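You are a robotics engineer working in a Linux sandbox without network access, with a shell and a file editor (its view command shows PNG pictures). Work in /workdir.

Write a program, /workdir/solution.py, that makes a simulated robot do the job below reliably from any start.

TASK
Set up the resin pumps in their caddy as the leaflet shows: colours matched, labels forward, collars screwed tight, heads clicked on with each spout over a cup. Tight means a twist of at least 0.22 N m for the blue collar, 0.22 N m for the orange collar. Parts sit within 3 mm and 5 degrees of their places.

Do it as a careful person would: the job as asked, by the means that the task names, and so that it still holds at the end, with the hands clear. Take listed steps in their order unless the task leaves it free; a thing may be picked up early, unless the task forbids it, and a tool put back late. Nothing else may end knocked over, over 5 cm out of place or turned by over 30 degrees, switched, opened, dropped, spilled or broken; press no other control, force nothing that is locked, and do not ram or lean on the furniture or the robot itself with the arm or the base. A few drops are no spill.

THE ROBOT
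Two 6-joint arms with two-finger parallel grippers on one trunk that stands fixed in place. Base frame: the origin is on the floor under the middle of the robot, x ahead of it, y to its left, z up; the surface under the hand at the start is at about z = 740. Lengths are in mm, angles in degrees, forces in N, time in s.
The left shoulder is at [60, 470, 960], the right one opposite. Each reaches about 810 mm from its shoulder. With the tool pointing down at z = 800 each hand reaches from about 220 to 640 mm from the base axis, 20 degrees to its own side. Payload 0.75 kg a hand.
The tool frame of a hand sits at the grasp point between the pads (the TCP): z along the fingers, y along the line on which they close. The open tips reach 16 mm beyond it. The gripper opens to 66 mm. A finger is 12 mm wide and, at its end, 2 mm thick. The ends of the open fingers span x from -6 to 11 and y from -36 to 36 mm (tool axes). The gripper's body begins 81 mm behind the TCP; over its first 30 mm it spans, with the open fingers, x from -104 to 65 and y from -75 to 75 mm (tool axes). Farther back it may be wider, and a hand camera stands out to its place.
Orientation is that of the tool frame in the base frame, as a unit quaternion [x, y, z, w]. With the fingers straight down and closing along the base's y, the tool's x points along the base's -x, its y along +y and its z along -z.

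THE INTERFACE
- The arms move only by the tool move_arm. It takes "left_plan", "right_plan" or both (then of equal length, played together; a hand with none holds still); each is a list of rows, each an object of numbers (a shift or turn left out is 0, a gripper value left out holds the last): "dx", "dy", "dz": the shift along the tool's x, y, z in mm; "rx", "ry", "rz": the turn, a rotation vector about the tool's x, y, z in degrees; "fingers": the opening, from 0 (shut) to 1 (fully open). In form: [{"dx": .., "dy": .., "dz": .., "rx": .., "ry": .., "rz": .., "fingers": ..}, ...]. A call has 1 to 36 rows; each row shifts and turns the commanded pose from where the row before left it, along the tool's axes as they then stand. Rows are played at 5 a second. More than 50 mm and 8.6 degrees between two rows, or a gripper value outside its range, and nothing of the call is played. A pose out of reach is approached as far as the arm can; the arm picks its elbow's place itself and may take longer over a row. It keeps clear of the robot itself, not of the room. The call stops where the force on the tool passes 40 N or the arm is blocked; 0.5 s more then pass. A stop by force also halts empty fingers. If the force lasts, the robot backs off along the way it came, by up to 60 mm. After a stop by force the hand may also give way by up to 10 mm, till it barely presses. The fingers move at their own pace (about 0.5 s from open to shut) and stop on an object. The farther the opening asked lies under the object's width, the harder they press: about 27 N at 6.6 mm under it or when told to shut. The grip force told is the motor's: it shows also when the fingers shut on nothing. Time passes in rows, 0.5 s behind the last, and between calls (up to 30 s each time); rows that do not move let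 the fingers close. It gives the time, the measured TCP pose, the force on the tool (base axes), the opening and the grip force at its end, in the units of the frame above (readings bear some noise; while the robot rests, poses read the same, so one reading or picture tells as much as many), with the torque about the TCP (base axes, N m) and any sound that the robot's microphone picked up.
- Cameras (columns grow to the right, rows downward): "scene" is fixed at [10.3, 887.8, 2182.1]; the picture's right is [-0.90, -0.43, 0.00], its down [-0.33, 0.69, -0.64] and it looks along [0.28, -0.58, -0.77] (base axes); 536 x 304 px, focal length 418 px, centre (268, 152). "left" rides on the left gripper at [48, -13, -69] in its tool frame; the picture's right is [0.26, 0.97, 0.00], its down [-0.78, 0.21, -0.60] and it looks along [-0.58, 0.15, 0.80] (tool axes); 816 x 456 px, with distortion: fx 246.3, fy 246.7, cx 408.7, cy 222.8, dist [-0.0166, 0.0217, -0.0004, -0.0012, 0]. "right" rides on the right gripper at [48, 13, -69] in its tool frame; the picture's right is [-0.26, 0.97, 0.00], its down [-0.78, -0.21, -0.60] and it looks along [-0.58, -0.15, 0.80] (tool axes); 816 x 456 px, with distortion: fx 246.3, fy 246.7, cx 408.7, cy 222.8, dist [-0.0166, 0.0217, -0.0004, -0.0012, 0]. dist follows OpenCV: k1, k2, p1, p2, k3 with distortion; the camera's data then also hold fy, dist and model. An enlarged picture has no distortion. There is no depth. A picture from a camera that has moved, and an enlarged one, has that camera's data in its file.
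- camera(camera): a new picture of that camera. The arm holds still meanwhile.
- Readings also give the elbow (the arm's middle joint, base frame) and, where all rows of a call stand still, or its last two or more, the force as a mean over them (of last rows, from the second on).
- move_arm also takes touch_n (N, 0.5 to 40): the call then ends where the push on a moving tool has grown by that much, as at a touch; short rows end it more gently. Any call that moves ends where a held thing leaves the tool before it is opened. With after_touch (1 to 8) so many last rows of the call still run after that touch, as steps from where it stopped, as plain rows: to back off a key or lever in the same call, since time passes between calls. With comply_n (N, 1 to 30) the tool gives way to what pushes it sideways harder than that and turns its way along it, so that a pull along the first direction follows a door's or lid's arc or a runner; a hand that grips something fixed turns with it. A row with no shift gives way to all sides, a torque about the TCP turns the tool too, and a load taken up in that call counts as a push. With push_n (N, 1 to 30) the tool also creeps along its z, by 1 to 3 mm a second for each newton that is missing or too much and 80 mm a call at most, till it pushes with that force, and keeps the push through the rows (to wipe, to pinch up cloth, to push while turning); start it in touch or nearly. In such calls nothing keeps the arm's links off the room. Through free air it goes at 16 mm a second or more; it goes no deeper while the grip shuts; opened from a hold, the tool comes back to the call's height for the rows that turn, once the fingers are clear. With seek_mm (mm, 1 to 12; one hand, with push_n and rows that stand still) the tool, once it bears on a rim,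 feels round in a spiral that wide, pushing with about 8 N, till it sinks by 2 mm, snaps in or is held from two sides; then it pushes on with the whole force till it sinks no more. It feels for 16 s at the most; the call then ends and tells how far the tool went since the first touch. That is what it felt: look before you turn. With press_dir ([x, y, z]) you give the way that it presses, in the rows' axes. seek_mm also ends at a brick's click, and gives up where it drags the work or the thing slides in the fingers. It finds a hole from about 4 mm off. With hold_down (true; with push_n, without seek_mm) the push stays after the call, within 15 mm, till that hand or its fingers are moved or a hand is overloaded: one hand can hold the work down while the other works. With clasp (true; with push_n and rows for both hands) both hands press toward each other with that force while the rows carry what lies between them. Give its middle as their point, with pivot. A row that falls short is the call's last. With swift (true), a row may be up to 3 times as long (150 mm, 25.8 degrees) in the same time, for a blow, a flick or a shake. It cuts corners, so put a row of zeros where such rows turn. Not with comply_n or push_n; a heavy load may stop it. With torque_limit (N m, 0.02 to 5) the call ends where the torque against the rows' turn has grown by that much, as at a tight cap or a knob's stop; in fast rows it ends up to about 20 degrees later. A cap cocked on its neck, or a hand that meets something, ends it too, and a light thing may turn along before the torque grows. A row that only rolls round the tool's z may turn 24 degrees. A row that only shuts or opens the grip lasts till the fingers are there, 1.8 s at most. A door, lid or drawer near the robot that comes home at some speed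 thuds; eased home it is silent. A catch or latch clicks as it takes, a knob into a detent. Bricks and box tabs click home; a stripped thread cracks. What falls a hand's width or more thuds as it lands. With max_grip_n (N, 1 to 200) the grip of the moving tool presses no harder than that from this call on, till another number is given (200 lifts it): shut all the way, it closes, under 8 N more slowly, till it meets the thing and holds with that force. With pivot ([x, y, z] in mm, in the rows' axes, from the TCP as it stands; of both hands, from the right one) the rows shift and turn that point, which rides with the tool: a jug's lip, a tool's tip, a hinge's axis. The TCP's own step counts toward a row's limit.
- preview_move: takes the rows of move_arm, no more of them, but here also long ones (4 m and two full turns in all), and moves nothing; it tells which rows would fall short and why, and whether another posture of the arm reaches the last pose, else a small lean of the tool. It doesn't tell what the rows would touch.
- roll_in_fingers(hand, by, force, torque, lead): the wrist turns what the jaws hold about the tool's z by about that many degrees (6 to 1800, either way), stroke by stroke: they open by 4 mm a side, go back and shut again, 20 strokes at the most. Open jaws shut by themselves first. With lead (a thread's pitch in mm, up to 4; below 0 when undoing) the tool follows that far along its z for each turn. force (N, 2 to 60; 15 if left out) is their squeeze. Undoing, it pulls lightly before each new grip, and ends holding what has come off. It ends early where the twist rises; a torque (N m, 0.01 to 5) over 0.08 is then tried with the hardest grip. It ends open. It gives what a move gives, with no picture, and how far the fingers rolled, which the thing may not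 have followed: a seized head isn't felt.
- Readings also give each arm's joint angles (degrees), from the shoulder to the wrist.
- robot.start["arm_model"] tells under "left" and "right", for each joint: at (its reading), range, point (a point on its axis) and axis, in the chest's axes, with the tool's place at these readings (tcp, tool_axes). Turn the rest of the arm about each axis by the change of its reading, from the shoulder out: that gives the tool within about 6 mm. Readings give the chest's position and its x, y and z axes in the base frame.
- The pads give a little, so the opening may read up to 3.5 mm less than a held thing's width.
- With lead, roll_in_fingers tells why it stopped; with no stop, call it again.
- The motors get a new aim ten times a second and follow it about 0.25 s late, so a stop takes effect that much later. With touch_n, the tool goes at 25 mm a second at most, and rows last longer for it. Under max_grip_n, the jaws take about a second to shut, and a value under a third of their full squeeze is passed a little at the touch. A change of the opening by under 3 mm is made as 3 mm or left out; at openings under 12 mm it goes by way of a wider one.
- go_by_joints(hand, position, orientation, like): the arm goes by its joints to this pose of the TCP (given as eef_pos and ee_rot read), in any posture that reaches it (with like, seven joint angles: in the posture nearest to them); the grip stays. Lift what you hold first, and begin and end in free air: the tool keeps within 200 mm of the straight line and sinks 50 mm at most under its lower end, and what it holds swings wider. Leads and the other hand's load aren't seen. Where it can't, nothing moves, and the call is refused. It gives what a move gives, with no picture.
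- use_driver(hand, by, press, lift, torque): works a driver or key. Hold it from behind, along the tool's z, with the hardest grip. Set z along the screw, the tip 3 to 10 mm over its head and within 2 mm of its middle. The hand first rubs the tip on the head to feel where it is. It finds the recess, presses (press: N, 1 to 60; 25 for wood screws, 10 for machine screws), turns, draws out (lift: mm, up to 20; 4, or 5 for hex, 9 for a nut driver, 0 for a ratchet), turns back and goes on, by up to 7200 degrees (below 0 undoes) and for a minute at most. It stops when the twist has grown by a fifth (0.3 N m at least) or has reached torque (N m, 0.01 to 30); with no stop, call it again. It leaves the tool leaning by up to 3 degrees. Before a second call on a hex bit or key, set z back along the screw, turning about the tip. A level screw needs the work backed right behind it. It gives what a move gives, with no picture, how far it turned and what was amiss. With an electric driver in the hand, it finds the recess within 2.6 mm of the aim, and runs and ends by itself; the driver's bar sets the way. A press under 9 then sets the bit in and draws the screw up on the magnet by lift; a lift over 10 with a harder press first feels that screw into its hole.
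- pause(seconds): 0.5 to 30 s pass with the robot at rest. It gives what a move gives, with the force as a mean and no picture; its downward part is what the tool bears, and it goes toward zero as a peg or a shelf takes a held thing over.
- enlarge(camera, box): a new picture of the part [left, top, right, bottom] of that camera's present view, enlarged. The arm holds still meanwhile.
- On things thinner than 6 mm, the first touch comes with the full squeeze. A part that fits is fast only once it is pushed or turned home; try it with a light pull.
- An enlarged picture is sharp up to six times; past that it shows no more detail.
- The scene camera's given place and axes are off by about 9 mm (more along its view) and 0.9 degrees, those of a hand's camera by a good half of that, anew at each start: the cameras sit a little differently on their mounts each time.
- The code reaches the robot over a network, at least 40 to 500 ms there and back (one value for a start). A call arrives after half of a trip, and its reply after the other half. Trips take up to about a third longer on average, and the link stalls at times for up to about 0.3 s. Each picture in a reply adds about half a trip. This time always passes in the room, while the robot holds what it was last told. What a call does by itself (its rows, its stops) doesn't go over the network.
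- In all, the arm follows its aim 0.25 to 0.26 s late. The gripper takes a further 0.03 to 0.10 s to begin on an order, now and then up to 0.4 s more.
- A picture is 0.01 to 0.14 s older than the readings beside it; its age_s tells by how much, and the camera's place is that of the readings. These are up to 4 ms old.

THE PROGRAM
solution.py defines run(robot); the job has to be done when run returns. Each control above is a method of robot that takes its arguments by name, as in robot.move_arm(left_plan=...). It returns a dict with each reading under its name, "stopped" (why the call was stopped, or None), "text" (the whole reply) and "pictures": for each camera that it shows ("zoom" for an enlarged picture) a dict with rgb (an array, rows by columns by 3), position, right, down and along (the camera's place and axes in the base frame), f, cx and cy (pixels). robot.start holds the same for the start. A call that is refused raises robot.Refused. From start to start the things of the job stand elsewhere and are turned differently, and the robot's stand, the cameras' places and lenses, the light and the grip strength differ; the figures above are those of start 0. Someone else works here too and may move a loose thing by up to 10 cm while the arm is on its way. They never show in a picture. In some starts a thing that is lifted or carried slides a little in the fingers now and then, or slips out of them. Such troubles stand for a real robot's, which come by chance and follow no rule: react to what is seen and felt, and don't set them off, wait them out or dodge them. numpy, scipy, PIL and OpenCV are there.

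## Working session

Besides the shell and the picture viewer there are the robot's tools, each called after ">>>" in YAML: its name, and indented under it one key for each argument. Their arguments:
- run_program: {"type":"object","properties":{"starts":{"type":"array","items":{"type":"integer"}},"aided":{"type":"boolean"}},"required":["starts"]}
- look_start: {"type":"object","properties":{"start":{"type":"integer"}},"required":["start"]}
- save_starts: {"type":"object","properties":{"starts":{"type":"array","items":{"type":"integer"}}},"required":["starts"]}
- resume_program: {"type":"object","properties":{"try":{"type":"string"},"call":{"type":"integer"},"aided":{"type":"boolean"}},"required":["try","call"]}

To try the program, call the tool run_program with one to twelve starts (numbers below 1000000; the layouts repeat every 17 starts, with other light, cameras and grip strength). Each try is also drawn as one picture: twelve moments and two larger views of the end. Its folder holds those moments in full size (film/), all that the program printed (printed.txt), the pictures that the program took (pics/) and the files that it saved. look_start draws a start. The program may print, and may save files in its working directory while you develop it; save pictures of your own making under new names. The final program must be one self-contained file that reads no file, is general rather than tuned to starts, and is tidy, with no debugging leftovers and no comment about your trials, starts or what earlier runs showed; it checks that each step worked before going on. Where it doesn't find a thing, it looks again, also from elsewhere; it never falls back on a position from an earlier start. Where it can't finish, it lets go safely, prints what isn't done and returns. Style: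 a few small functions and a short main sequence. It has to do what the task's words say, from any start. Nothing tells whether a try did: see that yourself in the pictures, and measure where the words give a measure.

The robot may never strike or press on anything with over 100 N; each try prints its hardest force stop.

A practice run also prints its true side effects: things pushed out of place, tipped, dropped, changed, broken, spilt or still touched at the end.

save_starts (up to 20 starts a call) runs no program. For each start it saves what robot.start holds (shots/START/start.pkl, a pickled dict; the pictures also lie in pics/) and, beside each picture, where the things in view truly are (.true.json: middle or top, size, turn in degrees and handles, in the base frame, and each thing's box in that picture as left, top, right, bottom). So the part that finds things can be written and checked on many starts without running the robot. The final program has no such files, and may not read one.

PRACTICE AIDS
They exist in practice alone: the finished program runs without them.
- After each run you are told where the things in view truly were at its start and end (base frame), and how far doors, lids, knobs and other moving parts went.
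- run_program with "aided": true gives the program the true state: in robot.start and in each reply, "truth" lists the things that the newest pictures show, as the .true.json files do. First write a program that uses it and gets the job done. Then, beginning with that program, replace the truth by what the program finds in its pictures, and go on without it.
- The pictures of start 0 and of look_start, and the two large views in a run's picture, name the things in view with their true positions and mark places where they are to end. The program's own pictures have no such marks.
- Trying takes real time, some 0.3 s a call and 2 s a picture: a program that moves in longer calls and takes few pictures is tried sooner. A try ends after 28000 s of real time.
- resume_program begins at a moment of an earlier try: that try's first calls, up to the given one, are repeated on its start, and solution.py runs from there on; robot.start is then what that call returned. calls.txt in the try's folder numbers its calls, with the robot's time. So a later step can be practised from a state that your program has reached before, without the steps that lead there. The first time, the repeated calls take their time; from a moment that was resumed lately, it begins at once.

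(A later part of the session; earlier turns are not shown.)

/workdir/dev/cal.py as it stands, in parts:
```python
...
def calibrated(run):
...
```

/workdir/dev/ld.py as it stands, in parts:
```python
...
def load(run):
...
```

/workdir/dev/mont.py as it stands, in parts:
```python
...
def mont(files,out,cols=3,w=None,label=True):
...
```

```bash
cd /workdir; ls; wc -l dev/*.py; ls runs shots
```

```text
dev
pics
runs
shots
solution.py
start0
v
   84 dev/base.py
   56 dev/cal.py
  109 dev/eng0.py
   29 dev/kinfit.py
   13 dev/ld.py
   13 dev/mont.py
   24 dev/t1.py
    9 dev/t2.py
   34 dev/t3.py
   20 dev/t4.py
  391 total
runs:
002_start1
003_start14
004_start14
004_start7
005_start1
005_start14
005_start16
006_start7
007_start14

shots:
0
1
10
11
12
13
14
15
16
2
3
4
5
6
7
8
9
```

```bash
cd /workdir; cat dev/base.py; cat dev/eng0.py
```

```text
import numpy as np, pickle, time, os
from scipy.spatial.transform import Rotation as Rot
np.set_printoptions(precision=1,suppress=True,linewidth=200)
LOG=[]
def mat(R=np.eye(3),p=(0,0,0)):
    T=np.eye(4);T[:3,:3]=R;T[:3,3]=p;return T
def down(p,yaw=0,lean=0):
    R=Rot.from_euler('z',yaw,degrees=True).as_matrix()@Rot.from_euler('y',-lean,degrees=True).as_matrix()@np.diag([-1.,1,-1])
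    return mat(R,p)
def rv(R): return Rot.from_matrix(R[:3,:3]).as_rotvec(degrees=True)
class Dev:
    def __init__(s,robot):
        s.robot=robot; s.r=robot.start; s.cmd={h:s.pose(h) for h in('left','right')}; s.n=0
        LOG.append(('start',{k:v for k,v in robot.start.items()}))
    def pose(s,h): return mat(Rot.from_quat(s.r[h+'_ee_rot']).as_matrix(),s.r[h+'_eef_pos'])
    def call(s,name,**k):
        t=time.time(); r=getattr(s.robot,name)(**k); s.n+=1
        if 'left_eef_pos' in r: s.r=r
        LOG.append((name,k,r,{h:T.copy() for h,T in s.cmd.items()},time.time()-t)); return r
    def rows(s,A,B,mm=30,deg=8):
        w=rv(A[:3,:3].T@B[:3,:3]); n=int(max(1,np.ceil(np.linalg.norm(B[:3,3]-A[:3,3])/mm),np.ceil(np.linalg.norm(w)/deg)))
        out=[];R=A[:3,:3]
        for i in range(n):
            d=R.T@(B[:3,3]-A[:3,3])/n
            out.append(dict(zip(('dx','dy','dz','rx','ry','rz'),map(float,[*d,*(w/n)]))))
            R=R@Rot.from_rotvec(w/n,degrees=True).as_matrix()
        return out
    def go(s,h,T,fingers=None,mm=30,deg=8,say=True,**k):
        rows=s.rows(s.cmd[h],T,mm,deg)
        if fingers is not None: rows[0]['fingers']=fingers
        s.cmd[h]=T.copy()
        for i in range(0,len(rows),36): r=s.call('move_arm',**{h+'_plan':rows[i:i+36]},**k)
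        P=s.pose(h)
        if say: print(s.n,h,'cmd',T[:3,3],'err',P[:3,3]-T[:3,3],rv(P[:3,:3]@T[:3,:3].T),'F',r[h+'_force'],'w',r[h+'_gripper_width'],'q',r[h+'_joint angles'],r['stopped'] or '')
        return r
    def pic(s,c): return s.call('camera',camera=c)['pictures'][c]
    def zoom(s,c,box): return s.call('enlarge',camera=c,box=[int(b) for b in box])['pictures']['zoom']
    def save(s): pickle.dump(LOG,open('log.pkl','wb'))
def thing(r,name): return [t for t in r['truth'] if t['name']==name]
SG={'left':-1,'right':1}
def Rr(a,d): return Rot.from_euler(a,d,degrees=True).as_matrix()
TOOL=np.array([[0,0,1],[0,1,0],[-1,0,0.]])
def fk(h,q):
    sg=SG[h]
    R=Rr('z',sg*q[0])@Rr('y',q[1]); p=np.array([60,-sg*470,960.])+R@[59.55,0,300]
    R=R@Rr('y',q[2]-90); p=p+R@[300,0,0]
    R=R@Rr('x',sg*q[3])@Rr('y',q[4])@Rr('x',sg*q[5])
    return mat(R@TOOL,p+R@[199.7,0,0])
def ik(h,T,free=False):
    sg=SG[h]; w=T[:3,3]-199.7*T[:3,2]-[60,-sg*470,960.]
    q0=np.degrees(np.arctan2(w[1],w[0])); r=np.hypot(w[0],w[1]); D=np.hypot(r,w[2]); a=np.hypot(59.55,300)
    if not free and (D>598 or D<150): return None
    up=np.degrees(np.arctan2(w[2],r)+np.arccos((a*a+D*D-300**2)/(2*a*D)))
    q1=np.degrees(np.arctan2(300,59.55))-up
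    inner=np.degrees(np.arccos((a*a+300**2-D*D)/(2*a*300)))
    q2=90+np.degrees(np.arctan2(300,59.55))-(180-(180-inner))+0
    q2=90-(up-(180-inner))-q1
    M=(Rr('z',q0)@Rr('y',q1+q2-90)).T@T[:3,:3]@TOOL.T
    a4,a5,a6=Rot.from_matrix(M).as_euler('XYX',degrees=True)
    q=np.array([sg*q0,q1,q2,sg*a4,a5,sg*a6])
    lo=np.array([-175,-104,2,-175,-105,-175])+4; hi=np.array([175,70,178,175,126,175])-4
    return q if free or (q>lo).all() and (q<hi).all() else None
def camT(h):
    s=-SG[h]
    r=np.array([.2555*s,.9668,0]); a=np.array([-.5763,.1523*s,.8029]); a/=np.linalg.norm(a); r-=a*(a@r); r/=np.linalg.norm(r)
    return mat(np.c_[r,np.cross(a,r),a],[47.7,-12.6*s,-68.9])
def proj(p,X):
    d=np.asarray(X,float)-p['position']; z=d@p['along']
    return np.stack([p['cx']+p['f']*(d@p['right'])/z,p['cy']+p['f']*(d@p['down'])/z],-1)
def view(h,X,yaw,lean,dist,roll=0,v=0):
    T=down([0,0,0],yaw,lean)@mat(Rr('z',roll)); C=T@camT(h)
    ray=C[:3,:3]@Rr('x',v)@[0,0,1]
    T[:3,3]=np.array(X)-dist*ray-C[:3,3]; return T
def path_ok(d,h,T):
    A=d.cmd[h]; w=Rot.from_matrix(A[:3,:3].T@T[:3,:3]).as_rotvec(); q0=None
    for t in np.linspace(0,1,25):
        q=ik(h,mat(A[:3,:3]@Rot.from_rotvec(w*t).as_matrix(),A[:3,3]+(T[:3,3]-A[:3,3])*t))
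        if q is None or (q0 is not None and abs(q-q0).max()>25) or q[4]<15: return False
        q0=q
    return True
def zoom_on(d,h,X,rad):
    C=d.pose(h)@camT(h); x=C[:3,:3].T@(np.array(X)-C[:3,3])
    u,v=408.7+246.3*x[0]/x[2],222.8+246.3*x[1]/x[2]; r=max(38,246*rad/x[2])
    return d.zoom(h,[max(0,u-r*1.79),max(0,v-r),min(816,u+r*1.79),min(456,v+r)])
import numpy as np, cv2
from scipy.spatial import ConvexHull
from scipy.spatial.transform import Rotation as Rot
def mat(R=np.eye(3),p=(0,0,0)):
    T=np.eye(4);T[:3,:3]=R;T[:3,3]=p;return T
def inv(T): return mat(T[:3,:3].T,-T[:3,:3].T@T[:3,3])
def twist(v): return mat(cv2.Rodrigues(np.radians(np.asarray(v[3:6],float)))[0],v[:3])
def untwist(T): return np.r_[T[:3,3],Rot.from_matrix(T[:3,:3]).as_rotvec(degrees=True)]
def apply(T,X): return X@T[:3,:3].T+T[:3,3]
def cam_pose(p):
    R=np.c_[p['right'],p['down'],p['along']];U,_,V=np.linalg.svd(R);return mat(U@V,p['position'])
class Piece:
    def __init__(s,pts,colour):
        s.pts=np.array(pts,float);s.colour=colour;s._pl=None
    @property
    def planes(s):
        if s._pl is None: s._pl=np.unique(ConvexHull(s.pts).equations.round(5),axis=0)
        return s._pl
def box(lo,hi,c): return Piece([[x,y,z] for x in(lo[0],hi[0]) for y in(lo[1],hi[1]) for z in(lo[2],hi[2])],c)
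def rbox(lo,hi,r,c):
    u=np.array([[1,0,0],[0,1,0],[0,0,1],[.7071,.7071,0],[.7071,0,.7071],[0,.7071,.7071],[.5774,.5774,.5774]]);mid=(np.array(lo)+hi)/2;h=(np.array(hi)-lo)/2
    return Piece(np.vstack([mid+(h-r+r*u)*[x,y,z] for x in(-1,1) for y in(-1,1) for z in(-1,1)]),c)
def lathe(prof,c,at=(0,0,0),n=36):
    a=np.arange(n)*2*np.pi/n
    return Piece(np.vstack([np.c_[r*1.0025*np.cos(a),r*1.0025*np.sin(a),np.full(n,z)] for r,z in prof])+at,c)
def rod(a,b,r,c,n=20,ball=False):
    a,b=np.array(a,float),np.array(b,float);L=np.linalg.norm(b-a);R=Rot.align_vectors([(b-a)/L],[[0,0,1]])[0].as_matrix()
    prof=[(r,0),(r,L)]+([(r*.87,L+r*.5),(r*.5,L+r*.87)] if ball else [])
    return Piece(lathe(prof,c,n=n).pts@R.T+a,c)
def project(p,X): return X[:,:2]/X[:,2:]*p['f']+[p['cx'],p['cy']]
def rays(p,uv): return np.c_[(uv-[p['cx'],p['cy']])/p['f'],np.ones(len(uv))]
def cast(model,T,D):
    Ti=inv(T);o=Ti[:3,3];D=D@Ti[:3,:3].T
    best=np.full(len(D),np.inf);who=np.full(len(D),-1)
    for k,pc in enumerate(model):
        den=D@pc.planes[:,:3].T;den[den==0]=1e-12;t=-(pc.planes[:,:3]@o+pc.planes[:,3])/den
        a=np.where(den<0,t,-np.inf).max(1);b=np.where(den>0,t,np.inf).min(1)
        hit=(a<b)&(a>0)&(a<best);best[hit]=a[hit];who[hit]=k
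    return best,who
def contour(p,model,T,step=6):
    K,I,J,F,N=[],[],[],[],[]
    for k,pc in enumerate(model):
        uv=project(p,apply(T,pc.pts));h=cv2.convexHull(uv.astype(np.float32),returnPoints=False)[:,0];j=np.roll(h,-1)
        e=uv[j]-uv[h];l=np.linalg.norm(e,axis=1)+1e-9;c=np.r_[0,np.cumsum(l)]
        s=np.arange(step/2,c[-1],step);i=np.searchsorted(c,s)-1
        K+=[np.full(len(s),k)];I+=[h[i]];J+=[j[i]];F+=[(s-c[i])/l[i]];N+=[np.c_[e[i,1],-e[i,0]]/l[i,None]]
    K,I,J,F,N=map(np.concatenate,(K,I,J,F,N))
    X=points(model,K,I,J,F);C=apply(T,X);uv=project(p,C)
    col=np.array([pc.colour for pc in model]+['none'])
    ti,wi=cast(model,T,rays(p,uv-1.5*N));to,wo=cast(model,T,rays(p,uv+2.5*N))
    H,W=p['rgb'].shape[:2]
    ok=(wi==K)&(col[wo]!=col[K])&(to>C[:,2]-1)&(uv>3).all(1)&(uv<[W-4,H-4]).all(1)&(col[K]!='skip')
    return dict(K=K[ok],I=I[ok],J=J[ok],F=F[ok],N=N[ok],X=X[ok],uv=uv[ok],col=col[K[ok]],out=col[wo[ok]])
def points(model,K,I,J,F):
    off=np.r_[0,np.cumsum([len(pc.pts) for pc in model])];P=np.vstack([pc.pts for pc in model])
    return P[off[K]+I]*(1-F[:,None])+P[off[K]+J]*F[:,None]
def feats(p):
    if 'log' not in p: p['log']=np.log(cv2.GaussianBlur(p['rgb'].astype(np.float32),(0,0),.8)+10)
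    return p['log']
W={'blue':[-1,0,1],'orange':[1.6,-1.6,0],'yellow':[-1,2,-1],'white':[.25,.25,.25],'dark':[-.25,-.25,-.25],'hole':[-.25,-.25,-.25],'finger':[-.25,-.25,-.25]}
def search(p,c,L):
    t=np.arange(-L-2,L+2.1,.5);xy=(c['uv'][:,None]+t[:,None]*c['N'][:,None]-.5).astype(np.float32)
    pr=cv2.remap(feats(p),xy[...,0],xy[...,1],cv2.INTER_LINEAR,borderMode=cv2.BORDER_REPLICATE)
    lin=np.exp(pr);g=(lin[:,:-6]-lin[:,6:]);d=pr[:,:-6]-pr[:,6:];t=t[3:-3]
    w=np.array([W.get(k,[0,0,0]) for k in c['col']]);s=np.einsum('ntc,nc->nt',d,w)
    gen=np.abs(w).sum(1)==0
    s[gen]=(np.abs(d.mean(2))+2*np.abs(d[...,0]-d[...,2]))[gen]
    k=(s*np.exp(-.5*(t/L)**2)).argmax(1);n=np.arange(len(k))
    m=np.linalg.norm(g,axis=2)*(np.abs(t-t[k][:,None])<=1.6);m=np.maximum(m-.6*m.max(1,keepdims=True),0)+1e-9*(t==t[k][:,None])
    return (m*t).sum(1)/m.sum(1),s[n,k]
def fit(p,model,T,Ls=(24,12,6,3,3),sig=(20,20,20,6,6,6)):
    T0=T.copy()
    for L in Ls:
        c=contour(p,model,T)
        if len(c['X'])<10: return T,None
        off,st=search(p,c,L);c['E']=c['uv']+off[:,None]*c['N'];c['w0']=np.clip(st/.15,0,1)**2
        for it in range(5):
            r,J=lin(p,c,T);w=c['w0']/(1+(r/max(.6,L/(3+it)))**2)**2
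            A=(J.T*w)@J+np.diag(1/np.square(sig))*L;b=(J.T*w)@r+untwist(inv(T0)@T)/np.square(sig)*L
            T=T@twist(-np.linalg.solve(A,b))
    c['r']=r;c['w']=w;return T,c
def lin(p,c,T):
    C=apply(T,c['X']);r=((project(p,C)-c['E'])*c['N']).sum(1)
    g=np.c_[c['N'],-(c['N']*C[:,:2]).sum(1)/C[:,2]]*p['f']/C[:,2:]@T[:3,:3]
    return r,np.c_[g,np.radians(np.cross(c['X'],g))]
def coarse(p,model,T,R=90):
    c=contour(p,model,T,4);H,Wd=p['rgb'].shape[:2];tot=0;f=cv2.GaussianBlur(feats(p),(0,0),3)
    for k in set(c['col']):
        m=c['col']==k
        s=f@np.float32(W.get(k,[0,0,0]))
        for ax in(0,1):
            G=np.clip(cv2.Sobel(s,cv2.CV_32F,1-ax,ax)/8,-.04,.04);K=np.zeros((H,Wd),np.float32);u=c['uv'][m].astype(int)
            np.add.at(K,(u[:,1],u[:,0]),-c['N'][m,ax])
            tot=tot+cv2.matchTemplate(cv2.copyMakeBorder(G,R,R,R,R,cv2.BORDER_CONSTANT),K,cv2.TM_CCORR)
    v,u=np.unravel_index(tot.argmax(),tot.shape);a=c['uv'].mean(0)[None];b=a+[u-R,v-R]
    return mat(Rot.align_vectors(rays(p,b),rays(p,a))[0].as_matrix())@T
def draw(p,model,T,c=None,S=1):
    im=cv2.resize(np.ascontiguousarray(p['rgb'][...,::-1]),None,fx=S,fy=S,interpolation=cv2.INTER_CUBIC)
    for u in contour(p,model,T,3)['uv']: cv2.circle(im,(int(u[0]*S),int(u[1]*S)),0 if S==1 else 1,(0,255,0),-1)
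    return im
def caddy(g):
    h0,bx,py,o,i,top,by,ry,ro,ri,rh,bev=g;px=rx=55
    m=[rbox([-bx,-by,0],[bx,by,h0],bev,'dark')]
    for s,c in((-1,'blue'),(1,'orange')):
        x=s*px
        m+=[box([x-o,py-o,h0],[x-i,py+o,top],c),box([x+i,py-o,h0],[x+o,py+o,top],c),box([x-o,py-o,h0],[x+o,py-i,top],c),box([x-o,py+i,h0],[x+o,py+o,top],c)]
        m+=[lathe([(ro,h0),(ro,rh)],'white',(s*rx,ry,0)),lathe([(ri,rh),(ri,rh+.02)],'hole',(s*rx,ry,0))]
    return m
def true_pose(t): return mat(Rot.from_euler('z',t['yaw'],degrees=True).as_matrix(),np.array(t['centre'])-[0,0,t['size'][2]/2])
```

```bash
cd /workdir; cat dev/cal.py dev/ld.py dev/mont.py dev/t4.py; ls shots/0 shots/0/pics; python3 -c "
import json
print(json.dumps(json.load(open('shots/0/pics/'+sorted(__import__('os').listdir('shots/0/pics'))[0])))[:600])" 2>&1 | head; ls v start0/pics
```

```text
from eng0 import *
from ld import *
import os
from base import ik,SG,Rr,TOOL,camT,fk
from scipy.optimize import least_squares
np.set_printoptions(precision=2,suppress=True,linewidth=220)
CG=[16,110,28,33.5,28.75,40,75,-34,21,16.4,24,2]
def qof(p,h=None):
    if h and h!=p['cam']: return ik(h,mat(Rot.from_quat(p['r'][h+'_ee_rot']).as_matrix(),p['r'][h+'_eef_pos']),True)
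    return ik(p['cam'],cam_pose(p)@inv(camT(p['cam'])),True)
def calibrated(run):
    P=load(run);f=f'/workdir/runs/{run}/cal.pkl'
    tp=true_pose([t for p in P if p['truth'] for t in p['truth'] if 'caddy' in t['name']][0]);m=caddy(CG)
    if not os.path.exists(f):
        Q=[p for p in P if p['zoom'] and p['cam']!='scene' and p['note'] in(None,'caddy') and p['f']!=P[-1]['f']]
        if run.startswith('005'): Q+=[P[2]]
        for p in Q:
            p['T'],c=fit(p,m,coarse(p,m,inv(cam_pose(p))@tp));r,J=lin(p,c,p['T']);p['L']=np.linalg.cholesky((J.T*c['w'])@J).T
            if p['cam']!='scene': p['q']=qof(p)
        def res(x):
            o=[]
            for p in Q:
                y=x[:12] if p['cam']=='left' else x[12:24]
                C=cam_pose(p)@twist(x[30:]) if p['cam']=='scene' else fk(p['cam'],p['q']+y[:6])@camT(p['cam'])@twist(y[6:])
                o+=[p['L']@untwist(inv(p['T'])@inv(C)@tp@twist(x[24:30]))/10]
            a=[3]*6+[5]*3+[.3]*3
            return np.r_[np.ravel(o),x/np.r_[a,a,.4,.4,.1,.01,.01,.3,[8]*3,[.6]*3]]
        s=least_squares(res,np.zeros(36));print(run,s.cost,s.x);pickle.dump(s.x,open(f,'wb'))
    x=pickle.load(open(f,'rb'));X={'left':x[:12],'right':x[12:24]}
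    for p in P:
        p['tool']={h:fk(h,qof(p,h)+X[h][:6]) for h in X};p['run']=run
        h=p['cam'];p['C']=cam_pose(p)@twist(x[30:]) if h=='scene' else p['tool'][h]@camT(h)@twist(X[h][6:])
    return P
def shape_fit(P,build,g,sig,reps=4,sel=None,Ls=(16,8,4,3),gs=3):
    g=np.array(g,float);g0=g.copy()
    for p in P: p['T0']=p['T'].copy()
    for rep in range(reps):
        A=np.eye(len(g))/gs**2;b=(g-g0)/gs**2;ws=[]
        for p in P:
            m=build(g,p)
            for L in Ls if rep<2 else Ls[-2:]:
                c=contour(p,m,p['T'])
                if sel: k=sel(c,p);c={a:v[k] for a,v in c.items()}
                off,st=search(p,c,L);c['E']=c['uv']+off[:,None]*c['N'];c['w0']=np.clip(st/.15,0,1)**2
                S=np.diag(1/np.square(sig))*20
                for it in range(4):
                    r,J=lin(p,c,p['T']);w=c['w0']/(1+(r/max(1.5,L/2))**2)**2;e=untwist(inv(p['T0'])@p['T'])
                    p['T']=p['T']@twist(-np.linalg.solve((J.T*w)@J+S,(J.T*w)@r+S@e))
                if L==Ls[0] and rep<2: keep=c
            c=keep if rep<2 else c
            r,J=lin(p,c,p['T']);w=c['w0']/(1+(r/(8 if rep<2 else 2))**2)**2;e=untwist(inv(p['T0'])@p['T']);ws+=[(c['w0']/(1+r**2)**2).mean()]
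            Jg=np.stack([(lin(p,dict(c,X=points(build(g+.01*d,p),c['K'],c['I'],c['J'],c['F'])),p['T'])[0]-r)/.01 for d in np.eye(len(g))],1)
            H=np.linalg.inv((J.T*w)@J+S);B=(Jg.T*w)@J
            A+=((Jg.T*w)@Jg-B@H@B.T)/20;b+=((Jg.T*w)@r-B@H@((J.T*w)@r+S@e))/20
        g=g-np.linalg.solve(A,b);print(g,round(np.mean(ws),2))
    print('  sd',np.sqrt(np.diag(np.linalg.inv(A))));return g
import pickle,numpy as np,cv2,sys
sys.path.insert(0,'/workdir/dev')
from mont import mont
def load(run):
    L=pickle.load(open(f'/workdir/runs/{run}/log.pkl','rb')); out=[]; r=L[0][1]
    for i,l in enumerate(L):
        if l[0] in('start','note'): continue
        if 'left_eef_pos' in l[2]: r=l[2]
        if l[0] in('enlarge','camera'):
            p=dict(list(l[2]['pictures'].values())[0]); p['cam']=l[1]['camera']; p['r']=r; p['zoom']=l[0]=='enlarge'
            p['note']=L[i+1][1] if i+1<len(L) and L[i+1][0]=='note' else None
            p['truth']=l[2].get('truth'); p['cmd']=l[3]; out.append(p)
    return out
import sys,cv2,numpy as np
def mont(files,out,cols=3,w=None,label=True):
    I=[cv2.imread(f) if isinstance(f,str) else f for f in files]
    w=w or 1900//cols
    h=max(int(i.shape[0]*w/i.shape[1]) for i in I)
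    O=np.zeros((-(-len(I)//cols)*h,cols*w,3),np.uint8)
    for k,i in enumerate(I):
        j=cv2.resize(i,(w,int(i.shape[0]*w/i.shape[1])),interpolation=cv2.INTER_AREA if w<i.shape[1] else cv2.INTER_CUBIC)
        if label and isinstance(files[k],str): cv2.putText(j,files[k].split('/')[-1][:-4],(4,14),0,.5,(0,255,0),1)
        O[k//cols*h:k//cols*h+j.shape[0],k%cols*w:k%cols*w+w]=j
    cv2.imwrite(out,O)
if __name__=='__main__':
    mont(sys.argv[3:],'v/a.png',int(sys.argv[1]),int(sys.argv[2]) or None)
from cal import *
def fingers(g,p):
    xw,y0,t,xc,xd,y1,y2=g;w=p['w']/2;zt=16;xa,xb=2.7-xw,2.7+xw
    return [Piece([[x,s*(w+y),zt] for x in(xa,xb) for y in(y0,y0+t)]+[[x,s*(w+y),-30] for x in(xc,xd) for y in(y1,y2)],'finger') for s in(-1,1)]
Q=[]
for run in('007_start14','005_start14','005_start1','005_start16'):
    P=calibrated(run)
    for p in P:
        if p['note']=='tips': h='right'
        elif p['note']=='own' or (run[2]=='5' and p['f']==P[-1]['f']): h=p['cam']
        else: continue
        p['w']=p['r'][h+'_gripper_width'];p['T']=inv(p['C'])@p['tool'][h];Q.append(p)
g=[5,0,1.7,-19.5,17,4.6,23]
Q=[p for p in Q if p['w']>10]
for p in Q:
    if p['note']=='tips': p['T']=coarse(p,fingers(g,p),p['T'],50)
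g=shape_fit(Q,fingers,g,[4,4,4,.6,.6,.6],8,lambda c,p:c['X'][:,2]>-22,Ls=(24,12,6,3))
for p in Q: print(p['run'],p['cam'],p['w'],untwist(inv(p['T0'])@p['T']))
mont([draw(p,fingers(g,p),p['T']) for p in Q[0:6:2]+Q[7:30:6]],'/workdir/v/a.png',3,600)
pickle.dump([(p['T'],p['T0']) for p in Q[:7]],open('tips.pkl','wb'))
shots/0:
pics
start.pkl

shots/0/pics:
000_left.json
000_left.png
000_left.true.json
000_right.json
000_right.png
000_right.true.json
000_scene.json
000_scene.png
000_scene.true.json
{"position": [298.9, 53.1, 1053.9], "right": [-0.2479, 0.9686, 0.0217], "down": [0.787, 0.1882, 0.5875], "along": [0.5649, 0.1627, -0.8089], "f": 246.3, "cx": 408.7, "cy": 222.8, "fy": 246.7, "dist": [-0.0166, 0.0217, -0.0004, -0.0012, 0], "model": "radial", "age_s": 0.052}
start0/pics:
000_left.json
000_left.png
000_right.json
000_right.png
000_scene.json
000_scene.png

v:
a.png
b.png
m0.png
m1.png
m2.png
m3.png
sc.png
```

View /workdir/start0/pics/000_scene.png

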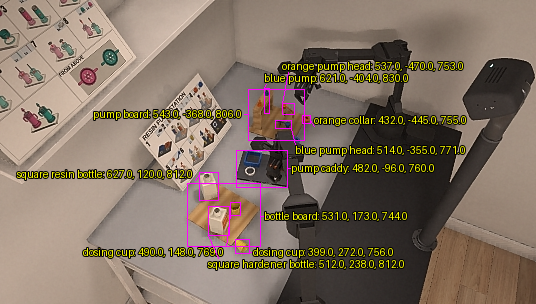

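```bash
cd /workdir/dev; cat > t5.py <<'E'
from cal import *
for run in('005_start14','005_start1','005_start16','007_start14'):
    P=calibrated(run)
    print(run,len(P))
    s=''
    for i,p in enumerate(P): s+=f"{i}:{p['cam'][0]}{'z' if p['zoom'] else ''}:{p['note']} "
    print(s)
E
python3 t5.py; cat ../shots/14/pics/000_scene.true.json | python3 -c "
import json,sys
d=json.load(sys.stdin)
for t in (d if isinstance(d,list) else d.get('things',d)): print(t)"
```

```text
005_start14 103
0:s:None 1:s:None 2:sz:None 3:sz:None 4:sz:None 5:sz:None 6:sz:None 7:sz:None 8:sz:None 9:sz:None 10:sz:None 11:sz:None 12:sz:None 13:sz:None 14:rz:None 15:rz:None 16:rz:None 17:rz:None 18:rz:None 19:rz:None 20:rz:None 21:rz:None 22:rz:None 23:rz:None 24:rz:None 25:rz:None 26:rz:None 27:rz:None 28:rz:None 29:rz:None 30:rz:None 31:rz:None 32:rz:None 33:rz:None 34:rz:None 35:rz:None 36:rz:None 37:rz:None 38:rz:blue pump 39:rz:blue pump 40:rz:blue pump 41:rz:orange pump 42:rz:orange pump 43:rz:orange pump 44:rz:blue collar 45:rz:blue collar 46:rz:blue collar 47:rz:blue pump head 48:rz:blue pump head 49:rz:orange collar 50:rz:orange collar 51:rz:orange collar 52:rz:orange pump head 53:rz:orange pump head 54:rz:orange pump head 55:r:None 56:rz:None 57:r:None 58:rz:None 59:r:None 60:rz:None 61:lz:None 62:lz:None 63:lz:None 64:lz:None 65:lz:None 66:lz:None 67:lz:None 68:lz:None 69:lz:None 70:lz:None 71:lz:None 72:lz:None 73:lz:None 74:lz:None 75:lz:None 76:lz:None 77:lz:None 78:lz:None 79:lz:None 80:lz:None 81:lz:None 82:lz:None 83:lz:None 84:lz:None 85:lz:square resin bottle 86:lz:square resin bottle 87:lz:square resin bottle 88:lz:dosing cup 89:lz:dosing cup 90:lz:dosing cup 91:lz:square hardener bottle 92:lz:square hardener bottle 93:lz:square hardener bottle 94:lz:dosing cup 95:lz:dosing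 cup 96:lz:dosing cup 97:l:None 98:lz:None 99:l:None 100:lz:None 101:l:None 102:lz:None 
005_start1 101
0:s:None 1:s:None 2:sz:None 3:sz:None 4:sz:None 5:sz:None 6:sz:None 7:sz:None 8:sz:None 9:sz:None 10:sz:None 11:sz:None 12:sz:None 13:sz:None 14:rz:None 15:rz:None 16:rz:None 17:rz:None 18:rz:None 19:rz:None 20:rz:None 21:rz:None 22:rz:None 23:rz:None 24:rz:None 25:rz:None 26:rz:None 27:rz:None 28:rz:None 29:rz:None 30:rz:None 31:rz:None 32:rz:None 33:rz:None 34:rz:None 35:rz:None 36:rz:None 37:rz:None 38:rz:blue pump 39:rz:blue pump 40:rz:blue pump 41:rz:orange pump 42:rz:orange pump 43:rz:orange pump 44:rz:blue collar 45:rz:blue collar 46:rz:blue collar 47:rz:blue pump head 48:rz:blue pump head 49:rz:blue pump head 50:rz:orange collar 51:rz:orange collar 52:rz:orange collar 53:rz:orange pump head 54:rz:orange pump head 55:rz:orange pump head 56:r:None 57:rz:None 58:r:None 59:rz:None 60:r:None 61:rz:None 62:lz:None 63:lz:None 64:lz:None 65:lz:None 66:lz:None 67:lz:None 68:lz:None 69:lz:None 70:lz:None 71:lz:None 72:lz:None 73:lz:None 74:lz:None 75:lz:None 76:lz:None 77:lz:None 78:lz:None 79:lz:None 80:lz:None 81:lz:None 82:lz:None 83:lz:None 84:lz:None 85:lz:None 86:lz:dosing cup 87:lz:dosing cup 88:lz:dosing cup 89:lz:square hardener bottle 90:lz:square hardener bottle 91:lz:square hardener bottle 92:lz:dosing cup 93:lz:dosing cup 94:lz:dosing cup 95:l:None 96:lz:None 97:l:None 98:lz:None 99:l:None 100:lz:None 
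005_start16 103
0:s:None 1:s:None 2:sz:None 3:sz:None 4:sz:None 5:sz:None 6:sz:None 7:sz:None 8:sz:None 9:sz:None 10:sz:None 11:sz:None 12:sz:None 13:rz:None 14:rz:None 15:rz:None 16:rz:None 17:rz:None 18:rz:None 19:rz:None 20:rz:None 21:rz:None 22:rz:None 23:rz:None 24:rz:None 25:rz:None 26:rz:None 27:rz:None 28:rz:None 29:rz:None 30:rz:None 31:rz:None 32:rz:None 33:rz:None 34:rz:None 35:rz:None 36:rz:None 37:rz:blue pump 38:rz:blue pump 39:rz:blue pump 40:rz:orange pump 41:rz:orange pump 42:rz:orange pump 43:rz:blue collar 44:rz:blue collar 45:rz:blue collar 46:rz:blue pump head 47:rz:blue pump head 48:rz:blue pump head 49:rz:orange collar 50:rz:orange collar 51:rz:orange collar 52:rz:orange pump head 53:rz:orange pump head 54:rz:orange pump head 55:r:None 56:rz:None 57:r:None 58:rz:None 59:r:None 60:rz:None 61:lz:None 62:lz:None 63:lz:None 64:lz:None 65:lz:None 66:lz:None 67:lz:None 68:lz:None 69:lz:None 70:lz:None 71:lz:None 72:lz:None 73:lz:None 74:lz:None 75:lz:None 76:lz:None 77:lz:None 78:lz:None 79:lz:None 80:lz:None 81:lz:None 82:lz:None 83:lz:None 84:lz:None 85:lz:square resin bottle 86:lz:square resin bottle 87:lz:square resin bottle 88:lz:dosing cup 89:lz:dosing cup 90:lz:dosing cup 91:lz:square hardener bottle 92:lz:square hardener bottle 93:lz:square hardener bottle 94:lz:dosing cup 95:lz:dosing cup 96:lz:dosing cup 97:l:None 98:lz:None 99:l:None 100:lz:None 101:l:None 102:lz:None 
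007_start14 46
0:s:None 1:rz:caddy 2:rz:caddy 3:rz:caddy 4:rz:caddy 5:rz:caddy 6:rz:caddy 7:rz:caddy 8:rz:caddy 9:rz:caddy 10:rz:caddy 11:rz:caddy 12:rz:caddy 13:lz:caddy 14:lz:caddy 15:lz:caddy 16:lz:caddy 17:lz:caddy 18:lz:caddy 19:lz:caddy 20:lz:caddy 21:lz:caddy 22:lz:caddy 23:lz:caddy 24:lz:caddy 25:lz:body 26:lz:tips 27:lz:body 28:lz:tips 29:lz:body 30:lz:tips 31:lz:body 32:lz:tips 33:lz:body 34:lz:tips 35:lz:body 36:lz:tips 37:lz:body 38:lz:tips 39:lz:body 40:lz:tips 41:rz:own 42:rz:own 43:rz:own 44:rz:own 45:s:None 
{'name': 'pump caddy', 'centre': [564.0, -98.0, 760.0], 'size': [220.0, 150.0, 40.0], 'yaw': -110.0, 'tilt': 0, 'foot_top_z': [740.0, 780.0], 'box': [221, 122, 317, 198]}
{'name': 'square resin bottle', 'centre': [593.0, 119.0, 812.0], 'size': [56.0, 56.0, 128.0], 'yaw': -13.0, 'tilt': 0, 'foot_top_z': [748.0, 876.0], 'box': [167, 125, 200, 163]}
{'name': 'blue pump', 'centre': [605.0, -387.0, 830.0], 'size': [26.0, 26.0, 156.0], 'yaw': -81.0, 'tilt': 0, 'foot_top_z': [752.0, 908.0], 'box': [376, 115, 395, 142]}
{'name': 'dosing cup', 'centre': [407.0, 82.0, 769.0], 'size': [38.0, 38.0, 42.0], 'yaw': -62.0, 'tilt': 0, 'foot_top_z': [748.0, 790.0], 'box': [190, 210, 206, 226]}
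{'name': 'square hardener bottle', 'centre': [604.0, 245.0, 812.0], 'size': [56.0, 56.0, 128.0], 'yaw': 53.0, 'tilt': 0, 'foot_top_z': [748.0, 876.0], 'box': [114, 121, 155, 162]}
{'name': 'orange pump', 'centre': [593.0, -308.0, 830.0], 'size': [26.0, 26.0, 156.0], 'yaw': -81.0, 'tilt': 0, 'foot_top_z': [752.0, 908.0], 'box': [347, 121, 362, 147]}
{'name': 'dosing cup', 'centre': [499.0, 251.0, 769.0], 'size': [38.0, 38.0, 42.0], 'yaw': 75.0, 'tilt': 0, 'foot_top_z': [748.0, 790.0], 'box': [124, 176, 142, 192]}
{'name': 'blue collar', 'centre': [544.0, -366.0, 757.0], 'size': [36.0, 36.0, 18.0], 'yaw': 169.0, 'tilt': 0, 'foot_top_z': [748.0, 765.0], 'box': [365, 155, 380, 170]}
{'name': 'blue pump head', 'centre': [619.0, -442.0, 753.0], 'size': [26.0, 78.0, 25.0], 'yaw': 125.0, 'tilt': 0, 'foot_top_z': [740.0, 766.0], 'box': [398, 135, 409, 147]}
{'name': 'orange collar', 'centre': [456.0, -304.0, 757.0], 'size': [36.0, 36.0, 18.0], 'yaw': -81.0, 'tilt': 0, 'foot_top_z': [748.0, 765.0], 'box': [344, 188, 360, 203]}
{'name': 'orange pump head', 'centre': [463.0, -448.0, 758.0], 'size': [26.0, 78.0, 25.0], 'yaw': -112.0, 'tilt': 9, 'foot_top_z': [739.0, 777.0], 'box': [406, 178, 415, 192]}
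{'name': 'pump board', 'centre': [525.0, -359.0, 806.0], 'size': [200.0, 220.0, 132.0], 'yaw': -81.0, 'tilt': 0, 'foot_top_z': [740.0, 872.0], 'box': [323, 113, 415, 218]}
{'name': 'bottle board', 'centre': [505.0, 155.0, 744.0], 'size': [200.0, 220.0, 8.0], 'yaw': -88.0, 'tilt': 0, 'foot_top_z': [740.0, 748.0], 'box': [133, 143, 213, 229]}
```

```bash
cd /workdir/dev; cat > t5.py <<'E'
from cal import *
P=calibrated('005_start14');Q=calibrated('005_start1')
b=lambda p:np.ascontiguousarray(p['rgb'][...,::-1])
mont([b(P[i]) for i in (38,39,40,44,46,52,53,54,85,86,88,90)],'/workdir/v/a.png',3,600)
mont([b(Q[i]) for i in (38,39,41,43,47,48,49,53,54,55,89,90)],'/workdir/v/b.png',3,600)
E
python3 t5.py
```

```text
(no output)
```

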